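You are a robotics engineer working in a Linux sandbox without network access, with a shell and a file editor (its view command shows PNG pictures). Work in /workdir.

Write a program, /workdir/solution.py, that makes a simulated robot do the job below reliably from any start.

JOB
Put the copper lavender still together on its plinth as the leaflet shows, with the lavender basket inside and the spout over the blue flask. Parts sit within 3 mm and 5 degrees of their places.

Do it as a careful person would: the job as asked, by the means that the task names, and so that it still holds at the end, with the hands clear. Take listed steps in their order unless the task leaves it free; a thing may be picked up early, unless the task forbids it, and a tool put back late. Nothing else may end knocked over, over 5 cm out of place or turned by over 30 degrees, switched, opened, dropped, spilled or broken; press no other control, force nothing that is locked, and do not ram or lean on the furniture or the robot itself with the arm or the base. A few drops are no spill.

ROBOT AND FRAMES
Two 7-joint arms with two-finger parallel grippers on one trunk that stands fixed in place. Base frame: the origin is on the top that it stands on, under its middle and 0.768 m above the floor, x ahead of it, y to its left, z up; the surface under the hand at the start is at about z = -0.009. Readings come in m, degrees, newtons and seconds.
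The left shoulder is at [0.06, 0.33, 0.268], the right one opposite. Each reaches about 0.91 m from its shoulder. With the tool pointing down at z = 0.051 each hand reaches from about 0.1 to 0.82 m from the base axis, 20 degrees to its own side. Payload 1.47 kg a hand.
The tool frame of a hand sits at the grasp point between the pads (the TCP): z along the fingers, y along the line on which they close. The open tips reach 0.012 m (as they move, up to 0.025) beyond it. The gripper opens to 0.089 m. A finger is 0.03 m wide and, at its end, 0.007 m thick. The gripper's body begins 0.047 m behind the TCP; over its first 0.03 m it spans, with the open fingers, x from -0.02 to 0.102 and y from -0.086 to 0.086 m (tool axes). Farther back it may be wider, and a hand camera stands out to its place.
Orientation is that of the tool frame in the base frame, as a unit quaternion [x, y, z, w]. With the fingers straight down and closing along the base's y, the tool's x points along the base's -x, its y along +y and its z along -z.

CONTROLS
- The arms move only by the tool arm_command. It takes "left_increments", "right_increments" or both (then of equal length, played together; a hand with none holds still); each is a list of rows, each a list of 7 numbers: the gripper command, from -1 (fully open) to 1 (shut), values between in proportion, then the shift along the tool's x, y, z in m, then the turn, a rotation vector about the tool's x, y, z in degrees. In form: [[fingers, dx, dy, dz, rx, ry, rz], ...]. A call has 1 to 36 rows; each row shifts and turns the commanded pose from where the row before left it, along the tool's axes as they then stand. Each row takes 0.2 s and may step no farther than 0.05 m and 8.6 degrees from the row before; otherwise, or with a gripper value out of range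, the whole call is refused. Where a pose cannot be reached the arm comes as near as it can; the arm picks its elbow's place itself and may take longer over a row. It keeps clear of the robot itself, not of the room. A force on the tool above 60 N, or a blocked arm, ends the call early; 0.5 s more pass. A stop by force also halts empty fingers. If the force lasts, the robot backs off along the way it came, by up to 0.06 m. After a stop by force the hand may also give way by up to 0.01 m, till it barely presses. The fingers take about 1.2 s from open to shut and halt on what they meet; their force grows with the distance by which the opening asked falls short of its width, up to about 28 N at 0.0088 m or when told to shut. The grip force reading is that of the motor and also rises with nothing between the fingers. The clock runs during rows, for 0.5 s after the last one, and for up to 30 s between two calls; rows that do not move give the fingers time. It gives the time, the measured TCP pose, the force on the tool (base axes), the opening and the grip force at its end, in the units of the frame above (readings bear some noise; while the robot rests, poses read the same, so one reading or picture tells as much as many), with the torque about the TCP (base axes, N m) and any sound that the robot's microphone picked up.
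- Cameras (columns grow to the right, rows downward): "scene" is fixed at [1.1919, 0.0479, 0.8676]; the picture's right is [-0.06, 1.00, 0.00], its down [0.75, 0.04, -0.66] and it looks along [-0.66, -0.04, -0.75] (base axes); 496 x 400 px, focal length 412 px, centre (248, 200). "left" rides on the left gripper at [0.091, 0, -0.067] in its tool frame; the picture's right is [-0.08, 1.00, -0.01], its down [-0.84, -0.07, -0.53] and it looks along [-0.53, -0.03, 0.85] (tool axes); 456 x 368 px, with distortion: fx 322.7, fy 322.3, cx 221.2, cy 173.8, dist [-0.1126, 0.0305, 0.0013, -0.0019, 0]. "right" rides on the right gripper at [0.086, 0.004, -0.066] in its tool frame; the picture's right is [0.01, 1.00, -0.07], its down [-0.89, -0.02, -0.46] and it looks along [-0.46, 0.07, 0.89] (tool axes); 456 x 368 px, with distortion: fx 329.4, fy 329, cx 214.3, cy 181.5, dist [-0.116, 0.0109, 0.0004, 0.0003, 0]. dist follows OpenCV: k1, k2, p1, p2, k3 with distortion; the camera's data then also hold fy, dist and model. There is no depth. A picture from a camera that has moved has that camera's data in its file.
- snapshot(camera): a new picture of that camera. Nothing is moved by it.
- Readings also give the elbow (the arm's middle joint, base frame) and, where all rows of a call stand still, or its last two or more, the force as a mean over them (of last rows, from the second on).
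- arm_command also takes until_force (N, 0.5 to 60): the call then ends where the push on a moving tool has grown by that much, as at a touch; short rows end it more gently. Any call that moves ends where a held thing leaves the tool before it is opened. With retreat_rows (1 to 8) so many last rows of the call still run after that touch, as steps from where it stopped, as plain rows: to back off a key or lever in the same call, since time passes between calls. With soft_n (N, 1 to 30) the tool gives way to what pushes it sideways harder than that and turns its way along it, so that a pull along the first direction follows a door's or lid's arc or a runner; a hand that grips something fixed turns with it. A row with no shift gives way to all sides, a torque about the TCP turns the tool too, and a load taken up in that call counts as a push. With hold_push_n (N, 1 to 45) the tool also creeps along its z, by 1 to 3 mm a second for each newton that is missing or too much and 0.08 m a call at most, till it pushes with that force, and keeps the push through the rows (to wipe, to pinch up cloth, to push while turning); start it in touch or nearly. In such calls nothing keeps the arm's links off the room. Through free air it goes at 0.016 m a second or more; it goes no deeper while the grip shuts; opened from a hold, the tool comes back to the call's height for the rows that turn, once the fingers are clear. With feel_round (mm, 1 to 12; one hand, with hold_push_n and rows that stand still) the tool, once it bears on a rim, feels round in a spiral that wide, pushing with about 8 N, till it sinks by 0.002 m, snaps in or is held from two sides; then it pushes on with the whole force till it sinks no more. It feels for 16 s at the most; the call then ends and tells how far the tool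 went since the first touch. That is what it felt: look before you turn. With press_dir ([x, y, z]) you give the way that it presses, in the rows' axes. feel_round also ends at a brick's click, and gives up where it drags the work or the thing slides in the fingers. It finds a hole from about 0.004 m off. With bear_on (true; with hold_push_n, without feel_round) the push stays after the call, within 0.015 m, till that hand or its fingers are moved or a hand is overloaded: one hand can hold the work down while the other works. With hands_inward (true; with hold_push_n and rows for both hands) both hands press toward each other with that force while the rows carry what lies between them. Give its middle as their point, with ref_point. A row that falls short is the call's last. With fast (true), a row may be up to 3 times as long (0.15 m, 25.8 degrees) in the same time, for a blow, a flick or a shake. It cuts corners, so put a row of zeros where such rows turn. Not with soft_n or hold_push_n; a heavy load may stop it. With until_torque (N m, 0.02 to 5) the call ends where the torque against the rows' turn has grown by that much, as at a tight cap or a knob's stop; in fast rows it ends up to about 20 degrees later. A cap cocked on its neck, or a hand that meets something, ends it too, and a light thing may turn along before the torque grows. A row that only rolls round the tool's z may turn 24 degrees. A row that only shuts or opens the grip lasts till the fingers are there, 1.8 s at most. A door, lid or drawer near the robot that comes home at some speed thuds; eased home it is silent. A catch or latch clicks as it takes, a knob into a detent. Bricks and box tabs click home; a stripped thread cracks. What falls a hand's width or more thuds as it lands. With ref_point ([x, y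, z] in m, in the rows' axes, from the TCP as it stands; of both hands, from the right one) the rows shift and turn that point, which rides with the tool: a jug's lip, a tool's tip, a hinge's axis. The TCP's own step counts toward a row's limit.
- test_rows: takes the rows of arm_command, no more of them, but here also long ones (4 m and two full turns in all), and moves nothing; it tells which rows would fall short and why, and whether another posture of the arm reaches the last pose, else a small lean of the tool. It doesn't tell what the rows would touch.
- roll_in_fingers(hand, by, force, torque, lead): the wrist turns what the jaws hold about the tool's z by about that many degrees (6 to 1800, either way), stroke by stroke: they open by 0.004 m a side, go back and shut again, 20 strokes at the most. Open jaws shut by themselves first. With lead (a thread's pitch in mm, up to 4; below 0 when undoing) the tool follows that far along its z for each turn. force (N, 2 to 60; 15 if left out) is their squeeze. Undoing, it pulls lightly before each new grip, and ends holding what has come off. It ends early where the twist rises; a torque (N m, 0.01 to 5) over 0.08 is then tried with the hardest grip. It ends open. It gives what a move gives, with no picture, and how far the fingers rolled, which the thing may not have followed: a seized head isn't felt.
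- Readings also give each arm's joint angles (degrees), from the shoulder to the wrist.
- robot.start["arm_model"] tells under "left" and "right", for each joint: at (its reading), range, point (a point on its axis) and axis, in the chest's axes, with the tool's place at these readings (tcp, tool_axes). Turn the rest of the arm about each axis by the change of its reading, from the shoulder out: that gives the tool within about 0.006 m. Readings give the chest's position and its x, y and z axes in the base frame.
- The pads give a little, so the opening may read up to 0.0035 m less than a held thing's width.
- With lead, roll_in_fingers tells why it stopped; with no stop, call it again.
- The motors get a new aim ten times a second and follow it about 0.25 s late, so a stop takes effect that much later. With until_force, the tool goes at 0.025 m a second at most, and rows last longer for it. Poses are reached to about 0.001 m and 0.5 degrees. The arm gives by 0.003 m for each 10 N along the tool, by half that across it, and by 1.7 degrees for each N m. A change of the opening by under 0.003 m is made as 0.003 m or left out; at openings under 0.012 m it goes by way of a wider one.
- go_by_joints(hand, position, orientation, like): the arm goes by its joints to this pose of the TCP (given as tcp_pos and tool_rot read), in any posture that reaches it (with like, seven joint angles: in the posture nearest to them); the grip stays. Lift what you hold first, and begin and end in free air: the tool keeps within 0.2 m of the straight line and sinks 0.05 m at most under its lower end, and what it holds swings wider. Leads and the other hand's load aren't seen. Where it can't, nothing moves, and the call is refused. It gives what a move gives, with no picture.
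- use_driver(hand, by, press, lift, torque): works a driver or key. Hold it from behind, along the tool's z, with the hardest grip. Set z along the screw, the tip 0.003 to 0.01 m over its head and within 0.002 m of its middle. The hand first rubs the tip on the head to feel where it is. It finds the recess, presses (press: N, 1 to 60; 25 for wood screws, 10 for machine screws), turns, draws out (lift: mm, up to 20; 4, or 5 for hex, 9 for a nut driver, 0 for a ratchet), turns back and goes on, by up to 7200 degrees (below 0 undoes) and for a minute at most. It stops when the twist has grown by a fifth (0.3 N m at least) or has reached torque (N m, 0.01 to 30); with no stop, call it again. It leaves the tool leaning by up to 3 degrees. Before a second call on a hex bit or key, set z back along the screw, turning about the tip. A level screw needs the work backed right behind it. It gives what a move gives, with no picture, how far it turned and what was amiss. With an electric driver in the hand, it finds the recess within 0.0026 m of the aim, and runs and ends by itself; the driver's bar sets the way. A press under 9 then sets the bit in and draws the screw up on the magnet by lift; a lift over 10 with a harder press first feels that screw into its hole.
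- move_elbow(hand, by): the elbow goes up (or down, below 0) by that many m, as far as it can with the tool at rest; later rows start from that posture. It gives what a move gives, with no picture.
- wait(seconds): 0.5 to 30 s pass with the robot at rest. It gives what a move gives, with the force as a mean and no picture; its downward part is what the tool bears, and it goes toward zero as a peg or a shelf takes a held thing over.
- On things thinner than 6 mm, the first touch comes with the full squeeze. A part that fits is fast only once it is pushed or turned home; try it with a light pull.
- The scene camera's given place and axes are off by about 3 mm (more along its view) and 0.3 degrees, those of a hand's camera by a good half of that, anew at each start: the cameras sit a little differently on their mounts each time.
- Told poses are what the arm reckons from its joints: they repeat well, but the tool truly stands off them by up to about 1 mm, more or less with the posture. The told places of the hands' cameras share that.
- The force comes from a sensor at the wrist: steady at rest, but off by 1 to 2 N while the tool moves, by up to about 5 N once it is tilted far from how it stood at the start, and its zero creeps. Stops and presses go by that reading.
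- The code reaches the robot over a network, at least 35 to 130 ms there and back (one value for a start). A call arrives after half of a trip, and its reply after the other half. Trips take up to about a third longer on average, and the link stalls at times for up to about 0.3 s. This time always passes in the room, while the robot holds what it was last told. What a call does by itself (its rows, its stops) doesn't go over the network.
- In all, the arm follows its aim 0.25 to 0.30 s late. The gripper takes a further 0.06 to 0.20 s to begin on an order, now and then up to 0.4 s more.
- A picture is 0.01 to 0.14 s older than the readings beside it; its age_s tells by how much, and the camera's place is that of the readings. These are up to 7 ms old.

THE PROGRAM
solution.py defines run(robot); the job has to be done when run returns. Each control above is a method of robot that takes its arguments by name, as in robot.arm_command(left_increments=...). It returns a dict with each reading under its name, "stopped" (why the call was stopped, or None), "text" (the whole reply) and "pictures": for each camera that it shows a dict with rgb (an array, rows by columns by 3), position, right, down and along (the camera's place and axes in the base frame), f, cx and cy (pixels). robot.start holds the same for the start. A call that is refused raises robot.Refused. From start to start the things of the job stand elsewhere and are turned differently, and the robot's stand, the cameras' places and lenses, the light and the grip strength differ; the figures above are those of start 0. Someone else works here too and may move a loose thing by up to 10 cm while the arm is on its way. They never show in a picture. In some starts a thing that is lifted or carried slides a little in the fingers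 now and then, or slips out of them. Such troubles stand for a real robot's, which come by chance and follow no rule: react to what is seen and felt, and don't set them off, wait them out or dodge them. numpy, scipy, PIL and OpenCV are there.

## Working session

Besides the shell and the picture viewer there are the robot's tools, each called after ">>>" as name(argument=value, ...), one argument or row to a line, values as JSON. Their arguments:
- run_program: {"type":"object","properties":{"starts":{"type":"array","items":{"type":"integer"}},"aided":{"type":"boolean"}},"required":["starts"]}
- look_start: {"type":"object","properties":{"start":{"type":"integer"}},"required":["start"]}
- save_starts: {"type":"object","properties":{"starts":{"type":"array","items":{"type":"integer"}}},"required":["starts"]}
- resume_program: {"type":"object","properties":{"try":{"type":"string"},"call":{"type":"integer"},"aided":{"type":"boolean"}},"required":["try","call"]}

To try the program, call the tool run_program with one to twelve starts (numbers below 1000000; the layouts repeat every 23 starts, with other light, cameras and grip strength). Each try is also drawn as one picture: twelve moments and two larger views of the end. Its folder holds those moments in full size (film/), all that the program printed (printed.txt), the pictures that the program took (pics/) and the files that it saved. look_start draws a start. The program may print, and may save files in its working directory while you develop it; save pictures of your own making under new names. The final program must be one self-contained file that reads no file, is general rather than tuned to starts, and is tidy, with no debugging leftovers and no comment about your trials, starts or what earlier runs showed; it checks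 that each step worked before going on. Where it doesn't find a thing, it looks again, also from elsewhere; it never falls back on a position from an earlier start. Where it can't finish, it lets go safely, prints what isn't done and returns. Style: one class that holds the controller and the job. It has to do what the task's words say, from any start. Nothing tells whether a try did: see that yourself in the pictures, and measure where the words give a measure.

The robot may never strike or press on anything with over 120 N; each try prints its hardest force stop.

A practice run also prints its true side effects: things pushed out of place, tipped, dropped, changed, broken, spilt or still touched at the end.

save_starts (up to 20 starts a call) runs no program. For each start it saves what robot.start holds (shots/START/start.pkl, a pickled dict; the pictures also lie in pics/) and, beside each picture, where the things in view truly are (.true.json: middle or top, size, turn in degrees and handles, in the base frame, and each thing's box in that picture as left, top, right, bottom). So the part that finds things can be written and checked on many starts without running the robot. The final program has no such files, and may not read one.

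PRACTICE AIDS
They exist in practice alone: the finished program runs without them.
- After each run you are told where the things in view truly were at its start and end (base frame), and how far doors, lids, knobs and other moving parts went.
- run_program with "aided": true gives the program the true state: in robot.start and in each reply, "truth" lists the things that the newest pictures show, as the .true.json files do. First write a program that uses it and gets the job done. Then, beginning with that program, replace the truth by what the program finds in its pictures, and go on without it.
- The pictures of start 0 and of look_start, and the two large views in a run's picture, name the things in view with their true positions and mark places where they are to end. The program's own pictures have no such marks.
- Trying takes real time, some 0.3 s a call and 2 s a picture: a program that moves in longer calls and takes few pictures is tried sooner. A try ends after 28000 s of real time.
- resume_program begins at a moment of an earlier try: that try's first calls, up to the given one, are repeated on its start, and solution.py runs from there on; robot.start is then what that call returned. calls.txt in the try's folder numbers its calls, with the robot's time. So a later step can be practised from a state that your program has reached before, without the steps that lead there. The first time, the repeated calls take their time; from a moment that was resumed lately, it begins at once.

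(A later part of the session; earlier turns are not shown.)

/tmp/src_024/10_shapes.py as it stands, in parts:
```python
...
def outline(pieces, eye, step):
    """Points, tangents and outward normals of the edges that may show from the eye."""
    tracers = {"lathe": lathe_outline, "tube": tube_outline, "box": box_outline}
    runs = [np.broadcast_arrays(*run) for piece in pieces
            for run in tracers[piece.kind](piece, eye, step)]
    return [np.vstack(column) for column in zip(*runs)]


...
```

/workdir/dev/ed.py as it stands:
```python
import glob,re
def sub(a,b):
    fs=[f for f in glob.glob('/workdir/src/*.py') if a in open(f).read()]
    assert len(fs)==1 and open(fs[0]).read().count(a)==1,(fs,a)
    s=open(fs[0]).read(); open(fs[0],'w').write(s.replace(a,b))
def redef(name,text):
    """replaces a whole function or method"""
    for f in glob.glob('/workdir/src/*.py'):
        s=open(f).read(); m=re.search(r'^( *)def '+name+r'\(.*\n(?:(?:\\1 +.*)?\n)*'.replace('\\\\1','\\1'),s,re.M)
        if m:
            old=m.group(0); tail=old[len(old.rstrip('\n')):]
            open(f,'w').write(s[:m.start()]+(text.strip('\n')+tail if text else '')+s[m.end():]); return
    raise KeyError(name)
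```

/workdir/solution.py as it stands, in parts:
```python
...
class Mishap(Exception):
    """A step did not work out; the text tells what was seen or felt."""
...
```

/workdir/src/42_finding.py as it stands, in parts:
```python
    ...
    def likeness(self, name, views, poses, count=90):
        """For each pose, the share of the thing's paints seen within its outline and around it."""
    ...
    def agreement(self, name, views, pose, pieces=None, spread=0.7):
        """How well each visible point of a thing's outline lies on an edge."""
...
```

```bash
cd /workdir && grep -n "class Mishap" -A4 src/*.py && python3 - <<'E'
import sys; sys.path.insert(0,'dev')
from ed import sub
sub('''        """Fits a thing from a guess. Quality runs from 0 to 1; evidence grows with the outline."""
''','''        """Fits a thing from a guess. Quality runs from 0 to 1; evidence grows with the outline.

        A held part fills so much of the picture that less of its paint stands out.
        """
''')
sub('''        enough_paint = 0.08 if self.held and self.held.name == name else 0.2
        shares = self.agreement(name, views, pose) * min(1, self.likeness(name, views, [pose])[0, 0] / enough_paint)
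''','''        paint = self.likeness(name, views, [pose])[0, 0] / (0.08 if self.held and self.held.name == name else 0.2)
        shares = self.agreement(name, views, pose) * min(1, paint)
''')
E
sed -n 1,60p src/40_class.py
```

```text
src/30_arm.py:143:class Mishap(Exception):
src/30_arm.py-144-    """A step did not work out; the text tells what was seen or felt."""
src/30_arm.py-145-
src/30_arm.py-146-
class StillBuilder:
    """Drives the robot and does the job."""

    def __init__(self, robot):
        self.robot = robot
        self.reading = robot.start
        chest = frame(self.reading["chest position"], np.array(self.reading["chest axes"]).T)
        self.arms = {hand: arm_from(robot.start["arm_model"][hand], chest, hand) for hand in HANDS}
        self.trunk = np.array(MAST + [(*arm.shoulder[:2], height, 0.079) for arm in self.arms.values()
                                      for height in np.arange(0, 0.3, 0.04)])
        self.fingers = dict.fromkeys(HANDS, -1.0)
        self.aims = {hand: self.tool(hand) for hand in HANDS}
        self.parking = {hand: waiting_pose(arm, 5) for hand, arm in self.arms.items()}
        self.mount_fix = {camera: np.eye(4) for camera in (*HANDS, "scene")}
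        self.mounts = {}
        self.casts = dict.fromkeys(self.mount_fix, np.array([0, -0.1, 4.8]))
        self.scale = np.ones(2)
        self.poses = {}
        self.last_seen = {}
        self.decoys = []
        self.placed = []
        self.seated = set()
        self.moves = Counter()
        self.shunned = []
        self.chance = np.random.default_rng(0)
        self.doubted = np.eye(4)
        self.shaken = False
        self.held = None

    # ------------------------------------------------------------ controller

    def tool(self, hand):
        return frame(self.reading[hand + "_tcp_pos"],
                     Rotation.from_quat(self.reading[hand + "_tool_rot"]).as_matrix())

    def opening(self, hand):
        return self.reading[hand + "_gripper_width"]

    def joints(self, hand):
        return unflipped(np.array(self.reading[hand + "_joint angles"]))

    def force(self, hand):
        return np.array(self.reading[hand + "_contact_force"])

    def send(self, hand, rows, **options):
        """Plays rows of shifts and turns; tells whether they were stopped or fell short."""
        rows = [[self.fingers[hand], *map(float, row)] for row in rows]
        for first in range(0, len(rows), 36):
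            self.note(self.robot.arm_command(**{hand + "_increments": rows[first:first + 36]}, **options))
            if self.reading["stopped"] or "out of reach" in self.reading["text"]:
                return True
        return False

    def note(self, reading):
        """Takes in a reading, listening for falls and feeling whether the load is still there."""
        self.reading, held = reading, self.held
        self.shaken |= "thud" in reading["text"]
        if held and ("left the tool" in (reading["stopped"] or "")
                     or self.opening(held.hand) < 0.4 * held.width):
            self.poses[held.name] = self.tool(held.hand) @ held.grip
```

```bash
cd /workdir && python3 - <<'E'
import sys; sys.path.insert(0,'dev')
from ed import sub
sub('''    """A step did not work out; the text tells what was seen or felt."""

''','''    """A step did not work out; the text tells what was seen or felt."""


class NotFound(Mishap):
    """A part was looked for everywhere in vain."""

''')
sub('''        raise Mishap(f"the {name} was not found")''','''        raise NotFound(f"the {name} was not found")''')
sub('''                print(f"Trying again: {trouble}.")
''','''                print(f"Trying again: {trouble}.")
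                steps[name] += 2 * isinstance(trouble, NotFound)
''')
E
python3 dev/build.py && python3 -c "import ast;ast.parse(open('solution.py').read())" && python3 -m pyflakes solution.py 2>/dev/null; grep -n "_log\|hook\|truth\|open(\|pickle\|TODO\|start [0-9]" solution.py | head; wc solution.py; awk 'length>120' solution.py | wc -l; diff dev/solution_022.py solution.py; cp -r src /tmp/src_025; cp solution.py dev/solution_025.py
```

```text
2144 lines
  2144  12970 109811 solution.py
0
319c319,322
<     """The ways a thing may be turned on a top: standing, or else leaning, lying or upended."""
---
>     """The ways a thing may be turned on a top: standing, or else leaning, lying or upended.
> 
>     It tips away from its spout, which would otherwise prop it up.
>     """
327,328c330,331
<     return ([yaw @ turn("y", 20) for yaw in yaws[::3]] + [yaw @ turn("y", 50) for yaw in yaws[::2]]
<             + [yaw @ turn("y", tip) for yaw in yaws for tip in (85, 115)] + [turn("y", 180)])
---
>     return ([yaw @ turn("y", -20) for yaw in yaws[::3]] + [yaw @ turn("y", -50) for yaw in yaws[::2]]
>             + [yaw @ turn("y", -tip) for yaw in yaws for tip in (85, 115)] + [turn("y", 180)])
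476a480,483
> # Where the hands look for the parts, in the station's nominal mm and to either side of its middle.
> OVER_THE_BOARD = ((380, 30), (330, -150), (120, -110))
> ROUND_THE_BOARD = ((130, 210), (400, 200), (500, -50), (250, -250))
> 
754a762,765
> class NotFound(Mishap):
>     """A part was looked for everywhere in vain."""
> 
> 
1554c1565,1568
<         """Fits a thing from a guess. Quality runs from 0 to 1; evidence grows with the outline."""
---
>         """Fits a thing from a guess. Quality runs from 0 to 1; evidence grows with the outline.
> 
>         A held part fills so much of the picture that less of its paint stands out.
>         """
1560c1574,1575
<         shares = self.agreement(name, views, pose) * min(1, self.likeness(name, views, [pose])[0, 0] / 0.2)
---
>         paint = self.likeness(name, views, [pose])[0, 0] / (0.08 if self.held and self.held.name == name else 0.2)
>         shares = self.agreement(name, views, pose) * min(1, paint)
1627,1628c1642,1643
<     def sweep(self):
<         """Pictures of the whole board from above."""
---
>     def sweep(self, places):
>         """Pictures from above of places in the station's nominal mm, and of their mirror images."""
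1630,1633c1645,1647
<         for side in (-1, 1):
<             for x, y in ((380, 30), (330, -150), (120, -110)):
<                 with suppress(Mishap):
<                     views.append(self.look(self.on_station((side * x, y, 0))[:3, 3], 0.4, 5))
---
>         for side, (x, y) in product((-1, 1), places):
>             with suppress(Mishap):
>                 views.append(self.look(self.on_station((side * x, y, 0))[:3, 3], 0.4, 5))
1649c1663
<         views = self.sweep()
---
>         views = self.sweep(OVER_THE_BOARD)
1707c1721,1724
<             self.take_stock(self.sweep(), [other for other in SEARCH_ORDER if other not in self.placed])
---
>             views = self.sweep(OVER_THE_BOARD)
>             self.take_stock(views, [other for other in SEARCH_ORDER if other not in self.placed])
>             if name not in self.poses:
>                 self.take_stock(views[:-1] + self.sweep(ROUND_THE_BOARD), [name])
1776c1793
<         raise Mishap(f"the {name} was not found")
---
>         raise NotFound(f"the {name} was not found")
2108a2126
>                 steps[name] += 2 * isinstance(trouble, NotFound)
```

>>> run_program(
  starts=[1012,1013,1014,1015,1016,1017,1018,1019,1020,1021,1022,1030],
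)

```text
start 1012: the program ran to its end; ended at 828 s after 440 calls; force stops 0; side effects: none; picture: runs/025_start1012/film.png
truly, at the start (base frame, m): spirit burner middle [0.707, -0.016, 0.021], turned -152.0 degrees; iron fire ring middle [0.194, -0.054, 0.027], turned -131.0 degrees; copper boiler middle [0.719, 0.331, 0.043], turned -45.0 degrees; copper column middle [0.381, -0.341, 0.036], turned -176.0 degrees; lavender basket middle [0.612, 0.275, 0.037], turned -4.0 degrees; onion dome middle [0.336, -0.128, 0.043], turned -48.0 degrees; blue essence flask middle [0.636, -0.142, 0.016], turned 127.0 degrees; cooling pot middle [0.264, -0.287, 0.04], turned -44.0 degrees; cooling coil middle [0.681, 0.225, 0.062], turned -110.0 degrees; swan neck pipe middle [0.606, -0.04, 0.059], turned 47.0 degrees; leaflet middle [0.431, 0.451, 0.124], turned 27.0 degrees; still plinth middle [0.472, 0.046, 0.049], turned 47.0 degrees; still parts board middle [0.508, 0.013, 0.032], turned 47.0 degrees
truly, at the end (base frame, m): iron fire ring middle [0.408, -0.022, 0.048], turned -161.0 degrees; copper boiler middle [0.408, -0.021, 0.105], turned -94.0 degrees; copper column middle [0.408, -0.02, 0.165], turned -152.0 degrees; onion dome middle [0.408, -0.02, 0.226], turned -27.0 degrees; blue essence flask middle [0.556, 0.136, 0.046], turned -147.0 degrees; cooling pot middle [0.516, 0.094, 0.127], turned 47.0 degrees; cooling coil middle [0.502, 0.078, 0.153], turned 47.0 degrees; swan neck pipe middle [0.455, 0.029, 0.249], turned 46.0 degrees; leaflet middle [0.431, 0.451, 0.124], turned 27.0 degrees
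truly, parts that move: brown carton back bottom flap turns from 90 (shut) to 0 (open) degrees: 0 at the start, 0 to 0 on the way, 0 at the end

start 1013: the program ran to its end; ended at 766 s after 439 calls; force stops 0; side effects: none; picture: runs/025_start1013/film.png
truly, at the start (base frame, m): spirit burner middle [0.725, 0.103, 0.022], turned 90.0 degrees; iron fire ring middle [0.241, -0.082, 0.031], turned -166.0 degrees; copper boiler middle [0.658, 0.418, 0.043], turned -31.0 degrees; copper column middle [0.222, -0.318, 0.037], turned 101.0 degrees; lavender basket middle [0.764, 0.241, 0.037], turned -76.0 degrees; onion dome middle [0.385, -0.319, 0.043], turned 31.0 degrees; blue essence flask middle [0.483, -0.165, 0.029], turned 71.0 degrees; cooling pot middle [0.294, -0.218, 0.04], turned 39.0 degrees; cooling coil middle [0.549, 0.244, 0.061], turned 113.0 degrees; swan neck pipe middle [0.565, -0.023, 0.059], turned 50.0 degrees; leaflet middle [0.42, 0.482, 0.127], turned 40.0 degrees; still plinth middle [0.425, 0.055, 0.049], turned 50.0 degrees; still parts board middle [0.463, 0.024, 0.032], turned 50.0 degrees
truly, at the end (base frame, m): iron fire ring middle [0.366, -0.016, 0.048], turned -79.0 degrees; copper boiler middle [0.367, -0.016, 0.102], turned -77.0 degrees; copper column middle [0.367, -0.017, 0.159], turned 32.0 degrees; onion dome middle [0.367, -0.016, 0.217], turned 49.0 degrees; blue essence flask middle [0.504, 0.151, 0.045], turned 97.0 degrees; cooling pot middle [0.468, 0.108, 0.123], turned 51.0 degrees; cooling coil middle [0.455, 0.091, 0.148], turned 52.0 degrees; swan neck pipe middle [0.411, 0.038, 0.238], turned 51.0 degrees; leaflet middle [0.42, 0.482, 0.127], turned 40.0 degrees; pestle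 middle [0.229, -0.538, 0.074], turned 107.0 degrees; rusk packet middle [0.376, 0.761, 0.086], turned 36.0 degrees

start 1014: the program ran to its end; ended at 881 s after 507 calls; force stops 0; side effects: none; picture: runs/025_start1014/film.png
truly, at the start (base frame, m): spirit burner middle [0.597, -0.016, 0.021], turned -11.0 degrees; iron fire ring middle [0.189, -0.066, 0.029], turned 129.0 degrees; copper boiler middle [0.601, 0.324, 0.041], turned 35.0 degrees; copper column middle [0.298, -0.322, 0.035], turned 175.0 degrees; lavender basket middle [0.773, 0.184, 0.036], turned 51.0 degrees; onion dome middle [0.308, -0.201, 0.041], turned -97.0 degrees; blue essence flask middle [0.41, -0.077, 0.027], turned -165.0 degrees; cooling pot middle [0.127, -0.195, 0.039], turned -7.0 degrees; cooling coil middle [0.689, 0.229, 0.06], turned -80.0 degrees; swan neck pipe middle [0.544, -0.003, 0.057], turned 49.0 degrees; leaflet middle [0.344, 0.472, 0.125], turned 51.0 degrees; still plinth middle [0.408, 0.076, 0.047], turned 49.0 degrees; still parts board middle [0.445, 0.044, 0.031], turned 49.0 degrees; olive jar lid middle [0.75, 0.504, 0.12], turned to -0.0 degrees (shut 0.0, open 115.0); olive jar middle [0.75, 0.504, 0.053], turned 98.0 degrees; olive jar clasp middle [0.804, 0.511, 0.115], turned to 0.0 degrees (shut 0.0, open 85.0)
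truly, at the end (base frame, m): iron fire ring middle [0.349, 0.006, 0.046], turned -168.0 degrees; copper boiler middle [0.348, 0.006, 0.1], turned -36.0 degrees; copper column middle [0.348, 0.006, 0.157], turned 102.0 degrees; onion dome middle [0.349, 0.006, 0.215], turned -85.0 degrees; blue essence flask middle [0.487, 0.168, 0.044], turned -50.0 degrees; cooling pot middle [0.45, 0.125, 0.121], turned 50.0 degrees; cooling coil middle [0.437, 0.11, 0.146], turned 50.0 degrees; swan neck pipe middle [0.393, 0.058, 0.236], turned 49.0 degrees; leaflet middle [0.344, 0.472, 0.125], turned 51.0 degrees
truly, parts that move: olive jar lid turns from 0 (shut) to 115 (open) degrees: -0 at the start, -0 to -0 on the way, -0 at the end; olive jar clasp turns from 0 (shut) to 85 (open) degrees: 0 at the start, 0 to 0 on the way, 0 at the end
Trying again: the burner slipped out of the fingers.
Trying again: the boiler slipped out of the fingers.

start 1015: the program ran to its end; ended at 840 s after 306 calls; force stops 0; side effects: none; picture: runs/025_start1015/film.png
truly, at the start (base frame, m): spirit burner middle [0.648, 0.105, 0.024], turned 176.0 degrees; iron fire ring middle [0.195, -0.037, 0.033], turned -31.0 degrees; copper boiler middle [0.702, 0.337, 0.045], turned 89.0 degrees; copper column middle [0.206, -0.314, 0.038], turned -27.0 degrees; lavender basket middle [0.781, 0.084, 0.039], turned 1.0 degrees; onion dome middle [0.39, -0.241, 0.045], turned -127.0 degrees; blue essence flask middle [0.545, -0.162, 0.019], turned -64.0 degrees; cooling pot middle [0.177, -0.213, 0.042], turned 78.0 degrees; cooling coil middle [0.604, 0.273, 0.063], turned -69.0 degrees; swan neck pipe middle [0.564, -0.049, 0.06], turned 39.0 degrees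; still plinth middle [0.447, 0.051, 0.051], turned 39.0 degrees; still parts board middle [0.477, 0.014, 0.034], turned 39.0 degrees; leaflet middle [0.448, 0.483, 0.128], turned 28.0 degrees
truly, at the end (base frame, m): iron fire ring middle [0.377, -0.006, 0.05], turned -72.0 degrees; copper boiler middle [0.377, -0.006, 0.104], turned 46.0 degrees; copper column middle [0.164, -0.393, 0.023], turned -50.0 degrees; lavender basket middle [0.781, 0.084, 0.039], turned 1.0 degrees; onion dome middle [0.39, -0.241, 0.045], turned -127.0 degrees; blue essence flask middle [0.545, -0.162, 0.019], turned -64.0 degrees; cooling pot middle [0.701, 0.159, 0.042], turned -30.0 degrees; cooling coil middle [0.604, 0.273, 0.063], turned -69.0 degrees; swan neck pipe middle [0.564, -0.049, 0.06], turned 39.0 degrees; leaflet middle [0.448, 0.483, 0.128], turned 28.0 degrees
truly, parts that move: brown carton back wall turns from 90 (shut) to 0 (open) degrees: 178 at the start, 178 to 178 on the way, 178 at the end; brown carton back bottom flap turns from 90 (shut) to 0 (open) degrees: 0 at the start, 0 to 0 on the way, 0 at the end
Trying again: the column slipped out of the fingers.
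Trying again: no way was found to take hold of the column.
Trying again: no way was found to take hold of the column.
Trying again: no way was found to take hold of the column.
Trying again: no way was found to take hold of the column.
Trying again: no way was found to take hold of the column.
Trying again: no way was found to take hold of the column.
Trying again: no way was found to take hold of the column.
Trying again: no way was found to take hold of the column.
Trying again: no way was found to take hold of the column.
Giving up: too many tries were needed for the column. Not done: column, basket, dome, flask, cooling pot, coil, pipe.

start 1016: the program ran to its end; ended at 795 s after 436 calls; force stops 0; side effects: none; picture: runs/025_start1016/film.png
truly, at the start (base frame, m): spirit burner middle [0.674, 0.035, 0.025], turned 101.0 degrees; iron fire ring middle [0.291, -0.123, 0.034], turned 91.0 degrees; copper boiler middle [0.825, 0.292, 0.041], turned -48.0 degrees; copper column middle [0.246, -0.335, 0.04], turned -94.0 degrees; lavender basket middle [0.684, 0.285, 0.04], turned 48.0 degrees; onion dome middle [0.366, -0.237, 0.046], turned -94.0 degrees; blue essence flask middle [0.334, -0.349, 0.032], turned 81.0 degrees; cooling pot middle [0.121, -0.203, 0.043], turned -155.0 degrees; cooling coil middle [0.605, 0.228, 0.064], turned -66.0 degrees; swan neck pipe middle [0.583, -0.082, 0.061], turned 42.0 degrees; leaflet middle [0.421, 0.404, 0.13], turned 32.0 degrees; still plinth middle [0.46, 0.011, 0.052], turned 42.0 degrees; still parts board middle [0.492, -0.024, 0.036], turned 42.0 degrees
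truly, at the end (base frame, m): iron fire ring middle [0.393, -0.05, 0.051], turned -176.0 degrees; copper boiler middle [0.393, -0.049, 0.104], turned 12.0 degrees; copper column middle [0.393, -0.049, 0.162], turned -156.0 degrees; onion dome middle [0.393, -0.05, 0.219], turned -74.0 degrees; blue essence flask middle [0.548, 0.091, 0.049], turned -135.0 degrees; cooling pot middle [0.508, 0.054, 0.125], turned 42.0 degrees; cooling coil middle [0.492, 0.04, 0.15], turned 42.0 degrees; swan neck pipe middle [0.442, -0.005, 0.24], turned 42.0 degrees; leaflet middle [0.421, 0.404, 0.13], turned 32.0 degrees
truly, parts that move: brown carton back bottom flap turns from 90 (shut) to 0 (open) degrees: 0 at the start, 0 to 0 on the way, 0 at the end
Trying again: the cooling pot slipped out of the fingers.

start 1017: the program ran to its end; ended at 911 s after 497 calls; force stops 0; side effects: none; picture: runs/025_start1017/film.png
truly, at the start (base frame, m): spirit burner middle [0.681, 0.009, 0.026], turned 74.0 degrees; iron fire ring middle [0.26, -0.114, 0.035], turned -68.0 degrees; copper boiler middle [0.761, 0.404, 0.043], turned -117.0 degrees; copper column middle [0.168, -0.272, 0.041], turned -20.0 degrees; lavender basket middle [0.802, 0.2, 0.042], turned 2.0 degrees; onion dome middle [0.353, -0.193, 0.047], turned 45.0 degrees; blue essence flask middle [0.575, -0.085, 0.033], turned -158.0 degrees; cooling pot middle [0.121, -0.198, 0.045], turned -118.0 degrees; cooling coil middle [0.566, 0.289, 0.067], turned 37.0 degrees; swan neck pipe middle [0.567, -0.036, 0.064], turned 40.0 degrees; still plinth middle [0.445, 0.063, 0.054], turned 40.0 degrees; still parts board middle [0.476, 0.026, 0.037], turned 40.0 degrees; leaflet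 middle [0.457, 0.49, 0.13], turned 35.0 degrees
truly, at the end (base frame, m): iron fire ring middle [0.375, 0.003, 0.053], turned -27.0 degrees; copper boiler middle [0.375, 0.005, 0.108], turned -26.0 degrees; copper column middle [0.375, 0.005, 0.168], turned -76.0 degrees; onion dome middle [0.374, 0.005, 0.227], turned 62.0 degrees; blue essence flask middle [0.537, 0.142, 0.05], turned -66.0 degrees; cooling pot middle [0.494, 0.105, 0.13], turned 40.0 degrees; cooling coil middle [0.478, 0.092, 0.156], turned 40.0 degrees; swan neck pipe middle [0.426, 0.049, 0.249], turned 40.0 degrees; leaflet middle [0.457, 0.49, 0.13], turned 35.0 degrees
Trying again: the fingers did not close on the fire ring as they should.

start 1018: the program ran to its end; ended at 798 s after 425 calls; force stops 0; side effects: none; picture: runs/025_start1018/film.png
truly, at the start (base frame, m): spirit burner middle [0.605, 0.075, 0.024], turned -127.0 degrees; iron fire ring middle [0.201, -0.013, 0.034], turned -114.0 degrees; copper boiler middle [0.745, 0.359, 0.046], turned -124.0 degrees; copper column middle [0.255, -0.33, 0.04], turned -1.0 degrees; lavender basket middle [0.597, 0.334, 0.04], turned -21.0 degrees; onion dome middle [0.328, -0.243, 0.046], turned 79.0 degrees; blue essence flask middle [0.437, -0.197, 0.031], turned 98.0 degrees; cooling pot middle [0.097, -0.175, 0.044], turned 111.0 degrees; cooling coil middle [0.634, 0.23, 0.066], turned -106.0 degrees; swan neck pipe middle [0.55, -0.037, 0.063], turned 39.0 degrees; still plinth middle [0.427, 0.067, 0.053], turned 39.0 degrees; still parts board middle [0.459, 0.028, 0.035], turned 39.0 degrees; leaflet middle [0.516, 0.482, 0.127], turned 32.0 degrees
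truly, at the end (base frame, m): iron fire ring middle [0.356, 0.007, 0.052], turned -112.0 degrees; copper boiler middle [0.356, 0.008, 0.109], turned 177.0 degrees; copper column middle [0.356, 0.007, 0.171], turned -62.0 degrees; onion dome middle [0.355, 0.008, 0.232], turned 119.0 degrees; blue essence flask middle [0.524, 0.144, 0.049], turned 40.0 degrees; cooling pot middle [0.479, 0.108, 0.132], turned 37.0 degrees; cooling coil middle [0.462, 0.095, 0.158], turned 40.0 degrees; swan neck pipe middle [0.409, 0.052, 0.255], turned 39.0 degrees; leaflet middle [0.516, 0.482, 0.127], turned 32.0 degrees
truly, parts that move: brown carton back bottom flap turns from 90 (shut) to 0 (open) degrees: 0 at the start, 0 to 0 on the way, 0 at the end
Trying again: the fingers did not close on the boiler as they should.

start 1019: the program ran to its end; ended at 811 s after 476 calls; force stops 0; side effects: none; picture: runs/025_start1019/film.png
truly, at the start (base frame, m): spirit burner middle [0.674, 0.028, 0.019], turned 145.0 degrees; iron fire ring middle [0.184, -0.039, 0.028], turned -113.0 degrees; copper boiler middle [0.695, 0.328, 0.04], turned -174.0 degrees; copper column middle [0.299, -0.31, 0.034], turned -62.0 degrees; lavender basket middle [0.712, 0.157, 0.034], turned 117.0 degrees; onion dome middle [0.288, -0.152, 0.04], turned -159.0 degrees; blue essence flask middle [0.453, -0.142, 0.026], turned -174.0 degrees; cooling pot middle [0.157, -0.209, 0.038], turned -168.0 degrees; cooling coil middle [0.646, 0.222, 0.06], turned 148.0 degrees; swan neck pipe middle [0.559, -0.016, 0.057], turned 47.0 degrees; still plinth middle [0.428, 0.068, 0.047], turned 47.0 degrees; leaflet middle [0.412, 0.481, 0.123], turned 55.0 degrees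; still parts board middle [0.463, 0.036, 0.03], turned 47.0 degrees
truly, at the end (base frame, m): iron fire ring middle [0.368, 0.001, 0.046], turned -107.0 degrees; copper boiler middle [0.367, 0.002, 0.101], turned 141.0 degrees; copper column middle [0.366, 0.002, 0.16], turned -113.0 degrees; onion dome middle [0.367, 0.003, 0.219], turned -145.0 degrees; blue essence flask middle [0.511, 0.156, 0.043], turned -139.0 degrees; cooling pot middle [0.473, 0.116, 0.123], turned 45.0 degrees; cooling coil middle [0.458, 0.101, 0.148], turned 46.0 degrees; swan neck pipe middle [0.412, 0.052, 0.241], turned 47.0 degrees; leaflet middle [0.412, 0.481, 0.123], turned 55.0 degrees
Trying again: the boiler slipped out of the fingers.

start 1020: the program ran to its end; ended at 812 s after 446 calls; force stops 0; side effects: none; picture: runs/025_start1020/film.png
truly, at the start (base frame, m): spirit burner middle [0.641, 0.157, 0.029], turned 0.0 degrees; iron fire ring middle [0.255, -0.089, 0.038], turned 112.0 degrees; copper boiler middle [0.803, 0.301, 0.051], turned 7.0 degrees; copper column middle [0.233, -0.251, 0.044], turned 146.0 degrees; lavender basket middle [0.706, 0.4, 0.045], turned -100.0 degrees; onion dome middle [0.36, -0.199, 0.051], turned 71.0 degrees; blue essence flask middle [0.586, -0.042, 0.036], turned -64.0 degrees; cooling pot middle [0.136, -0.22, 0.048], turned 168.0 degrees; cooling coil middle [0.545, 0.331, 0.07], turned 136.0 degrees; swan neck pipe middle [0.569, -0.002, 0.067], turned 49.0 degrees; leaflet middle [0.382, 0.477, 0.132], turned 60.0 degrees; still plinth middle [0.436, 0.077, 0.057], turned 49.0 degrees; still parts board middle [0.472, 0.046, 0.04], turned 49.0 degrees
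truly, at the end (base frame, m): iron fire ring middle [0.376, 0.009, 0.056], turned 146.0 degrees; copper boiler middle [0.377, 0.009, 0.112], turned -38.0 degrees; copper column middle [0.377, 0.009, 0.173], turned 116.0 degrees; onion dome middle [0.377, 0.009, 0.233], turned 88.0 degrees; blue essence flask middle [0.514, 0.167, 0.054], turned 36.0 degrees; cooling pot middle [0.478, 0.125, 0.134], turned 49.0 degrees; cooling coil middle [0.464, 0.109, 0.16], turned 52.0 degrees; swan neck pipe middle [0.42, 0.059, 0.255], turned 49.0 degrees; leaflet middle [0.382, 0.477, 0.132], turned 60.0 degrees
Trying again: the hand met something on its way to the fire ring.

start 1021: the program ran to its end; ended at 921 s after 493 calls; force stops 0; side effects: none; picture: runs/025_start1021/film.png
truly, at the start (base frame, m): spirit burner middle [0.53, 0.063, 0.025], turned -50.0 degrees; iron fire ring middle [0.143, -0.073, 0.035], turned 100.0 degrees; copper boiler middle [0.668, 0.309, 0.047], turned -98.0 degrees; copper column middle [0.141, -0.26, 0.04], turned 168.0 degrees; lavender basket middle [0.679, 0.205, 0.041], turned -79.0 degrees; onion dome middle [0.231, -0.248, 0.047], turned -9.0 degrees; blue essence flask middle [0.563, -0.02, 0.032], turned -24.0 degrees; cooling pot middle [0.067, -0.177, 0.044], turned 156.0 degrees; cooling coil middle [0.773, 0.199, 0.066], turned 111.0 degrees; swan neck pipe middle [0.509, -0.017, 0.063], turned 41.0 degrees; leaflet middle [0.432, 0.501, 0.129], turned 54.0 degrees; still plinth middle [0.382, 0.082, 0.053], turned 41.0 degrees; still parts board middle [0.415, 0.045, 0.036], turned 41.0 degrees
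truly, at the end (base frame, m): spirit burner middle [0.313, 0.02, 0.043], turned -114.0 degrees; iron fire ring middle [0.312, 0.019, 0.052], turned 73.0 degrees; copper boiler middle [0.312, 0.019, 0.108], turned -148.0 degrees; copper column middle [0.312, 0.019, 0.168], turned 126.0 degrees; onion dome middle [0.312, 0.019, 0.227], turned -67.0 degrees; blue essence flask middle [0.475, 0.163, 0.05], turned 58.0 degrees; cooling pot middle [0.432, 0.126, 0.13], turned 41.0 degrees; cooling coil middle [0.415, 0.112, 0.155], turned 41.0 degrees; swan neck pipe middle [0.364, 0.065, 0.249], turned 42.0 degrees; leaflet middle [0.432, 0.501, 0.129], turned 54.0 degrees; pestle middle [0.205, 0.579, 0.076], turned 36.0 degrees
truly, parts that move: brown carton front bottom flap turns from 90 (shut) to 0 (open) degrees: 0 at the start, 0 to 0 on the way, 0 at the end; brown carton back bottom flap turns from 90 (shut) to 0 (open) degrees: 0 at the start, 0 to 0 on the way, 0 at the end
Trying again: the column does not look to be where it was.

start 1022: the program ran to its end; ended at 785 s after 433 calls; force stops 0; side effects: none; picture: runs/025_start1022/film.png
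truly, at the start (base frame, m): spirit burner middle [0.6, 0.107, 0.027], turned 66.0 degrees; iron fire ring middle [0.229, -0.128, 0.036], turned -88.0 degrees; copper boiler middle [0.654, 0.369, 0.048], turned -52.0 degrees; copper column middle [0.243, -0.346, 0.042], turned -14.0 degrees; lavender basket middle [0.73, 0.165, 0.042], turned -52.0 degrees; onion dome middle [0.34, -0.169, 0.048], turned 77.0 degrees; blue essence flask middle [0.468, -0.135, 0.034], turned -164.0 degrees; cooling pot middle [0.115, -0.161, 0.045], turned -118.0 degrees; cooling coil middle [0.598, 0.248, 0.066], turned -170.0 degrees; swan neck pipe middle [0.546, -0.025, 0.063], turned 47.0 degrees; still plinth middle [0.411, 0.059, 0.054], turned 47.0 degrees; still parts board middle [0.447, 0.026, 0.037], turned 47.0 degrees; leaflet middle [0.427, 0.477, 0.132], turned 45.0 degrees; tomato jar lid middle [0.22, 0.569, 0.126], turned to -0.0 degrees (shut 0.0, open 115.0)
truly, at the end (base frame, m): iron fire ring middle [0.349, -0.009, 0.053], turned -50.0 degrees; copper boiler middle [0.349, -0.01, 0.106], turned -96.0 degrees; copper column middle [0.349, -0.01, 0.164], turned -84.0 degrees; onion dome middle [0.348, -0.01, 0.221], turned 95.0 degrees; blue essence flask middle [0.494, 0.149, 0.051], turned -136.0 degrees; cooling pot middle [0.455, 0.108, 0.127], turned 48.0 degrees; cooling coil middle [0.441, 0.091, 0.152], turned 49.0 degrees; swan neck pipe middle [0.395, 0.04, 0.242], turned 47.0 degrees; tomato jar lid middle [0.22, 0.569, 0.126], turned to -0.0 degrees (shut 0.0, open 115.0); leaflet middle [0.427, 0.477, 0.132], turned 45.0 degrees; rose wine bottle middle [0.372, 0.711, 0.137], turned -54.0 degrees
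truly, parts that move: tomato jar lid turns from 0 (shut) to 115 (open) degrees: -0 at the start, -0 to -0 on the way, -0 at the end; tomato jar clasp turns from 0 (shut) to 85 (open) degrees: 0 at the start, 0 to 0 on the way, 0 at the end; brown carton back bottom flap turns from 90 (shut) to 0 (open) degrees: 0 at the start, 0 to 0 on the way, 0 at the end; tomato jar lid turns from 0 (shut) to 115 (open) degrees: -0 at the start, -0 to -0 on the way, -0 at the end; tomato jar lid turns from 0 (shut) to 115 (open) degrees: -0 at the start, -0 to -0 on the way, -0 at the end

start 1030: the program ran to its end; ended at 975 s after 542 calls; force stops 0; side effects: none; picture: runs/025_start1030/film.png
truly, at the start (base frame, m): spirit burner middle [0.604, -0.027, 0.025], turned 71.0 degrees; iron fire ring middle [0.312, -0.53, 0.03], turned -172.0 degrees; copper boiler middle [0.451, 0.198, 0.045], turned 20.0 degrees; copper column middle [0.628, -0.571, 0.039], turned 66.0 degrees; lavender basket middle [0.666, 0.064, 0.04], turned 11.0 degrees; onion dome middle [0.587, -0.467, 0.045], turned -175.0 degrees; blue essence flask middle [0.633, -0.395, 0.031], turned 91.0 degrees; cooling pot middle [0.44, -0.594, 0.043], turned 144.0 degrees; cooling coil middle [0.456, 0.052, 0.064], turned 30.0 degrees; swan neck pipe middle [0.621, -0.184, 0.061], turned 86.0 degrees; still plinth middle [0.467, -0.202, 0.051], turned 86.0 degrees; still parts board middle [0.515, -0.205, 0.035], turned 86.0 degrees; leaflet middle [0.196, 0.049, 0.13], turned 85.0 degrees; olive jar clasp middle [0.108, -0.492, 0.12], turned to 0.0 degrees (shut 0.0, open 85.0)
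truly, at the end (base frame, m): iron fire ring middle [0.462, -0.291, 0.05], turned -7.0 degrees; copper boiler middle [0.463, -0.292, 0.103], turned 7.0 degrees; copper column middle [0.463, -0.291, 0.16], turned 144.0 degrees; onion dome middle [0.463, -0.292, 0.217], turned -148.0 degrees; blue essence flask middle [0.476, -0.083, 0.048], turned -136.0 degrees; cooling pot middle [0.472, -0.138, 0.124], turned 86.0 degrees; cooling coil middle [0.471, -0.159, 0.148], turned 85.0 degrees; swan neck pipe middle [0.467, -0.226, 0.238], turned 86.0 degrees; olive jar clasp middle [0.108, -0.492, 0.12], turned to 0.0 degrees (shut 0.0, open 85.0); olive jar lid middle [0.093, -0.544, 0.124], turned to -0.0 degrees (shut 0.0, open 115.0); pepper mill middle [0.15, -0.692, 0.094], turned 55.0 degrees; olive jar middle [0.093, -0.544, 0.057], turned 164.0 degrees
truly, parts that move: olive jar clasp turns from 0 (shut) to 85 (open) degrees: 0 at the start, 0 to 0 on the way, 0 at the end; olive jar lid turns from 0 (shut) to 115 (open) degrees: -0 at the start, -0 to -0 on the way, -0 at the end
Trying again: the cooling pot slipped out of the fingers.
Trying again: the coil slipped out of the fingers.
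```

```bash
cd /workdir && ls runs/025_start1015 && cat dev/t18.py | head -50; ls runs/025_start1015/pics/*.png | xargs -n1 basename | tr '\n' ' '; grep -rl "truly, at the end" runs/025_start1012 | head
```

```text
calls.txt
film
film.png
pics
printed.txt
solution.py
from lab import *
import json,os
D='/workdir/runs/022_start1007/'
calls=[l.split() for l in open(D+'calls.txt')]
snaps=[(int(c[0]),float(c[1])) for c in calls if c[-1]=='snapshot']
files=sorted(f for f in os.listdir(D+'pics') if f.endswith('png') and not f.startswith('000'))
def pic(k):
    p=json.load(open(D+'pics/'+files[k][:-3]+'json')); p['rgb']=cv2.imread(D+'pics/'+files[k])[:,:,::-1].copy(); return p
if __name__=='__main__':
    print(len(snaps),len(files)); sel=[]
    for k,(n,t) in enumerate(snaps):
        if 600<t<1500 and 'scene' in files[k]: print(k,n,t,np.round(pic(k-1)['position'],2),np.round(pic(k+1)['position'],2)); sel+=[k-1,k,k+1]*(pic(k-1)['position'][2]<0.26)
    save([cv2.resize(pic(k)['rgb'][:,:,::-1],(342,276)) for k in sel],3,'a',[f'{k} {snaps[k][1]:.0f}' for k in sel])
000_left.png 000_right.png 000_scene.png 003_left.png 007_right.png 008_scene.png 012_left.png 016_left.png 019_left.png 023_left.png 026_left.png 030_left.png 034_scene.png 038_left.png 041_left.png 045_left.png 053_right.png 056_right.png 060_right.png 064_right.png 067_right.png 075_left.png 076_scene.png 082_left.png 085_left.png 097_left.png 100_left.png 104_left.png 107_left.png 111_left.png 112_scene.png 117_left.png 121_left.png 131_left.png 134_left.png 138_left.png 141_left.png 144_left.png 145_scene.png 150_left.png 154_left.png 163_left.png 167_left.png 170_left.png 174_left.png 179_right.png 180_scene.png 185_right.png 192_right.png 196_right.png 199_right.png 204_right.png 208_right.png 211_right.png 215_right.png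 219_right.png 223_right.png 227_right.png 231_right.png 234_right.png 237_right.png 245_left.png 246_scene.png 251_left.png 254_left.png 265_right.png 268_right.png 274_right.png 277_right.png 283_right.png 286_right.png 292_right.png 295_right.png 301_right.png 304_right.png 310_right.png 313_right.png 319_right.png 322_right.png 328_right.png 332_right.png 338_right.png 341_right.png 
```

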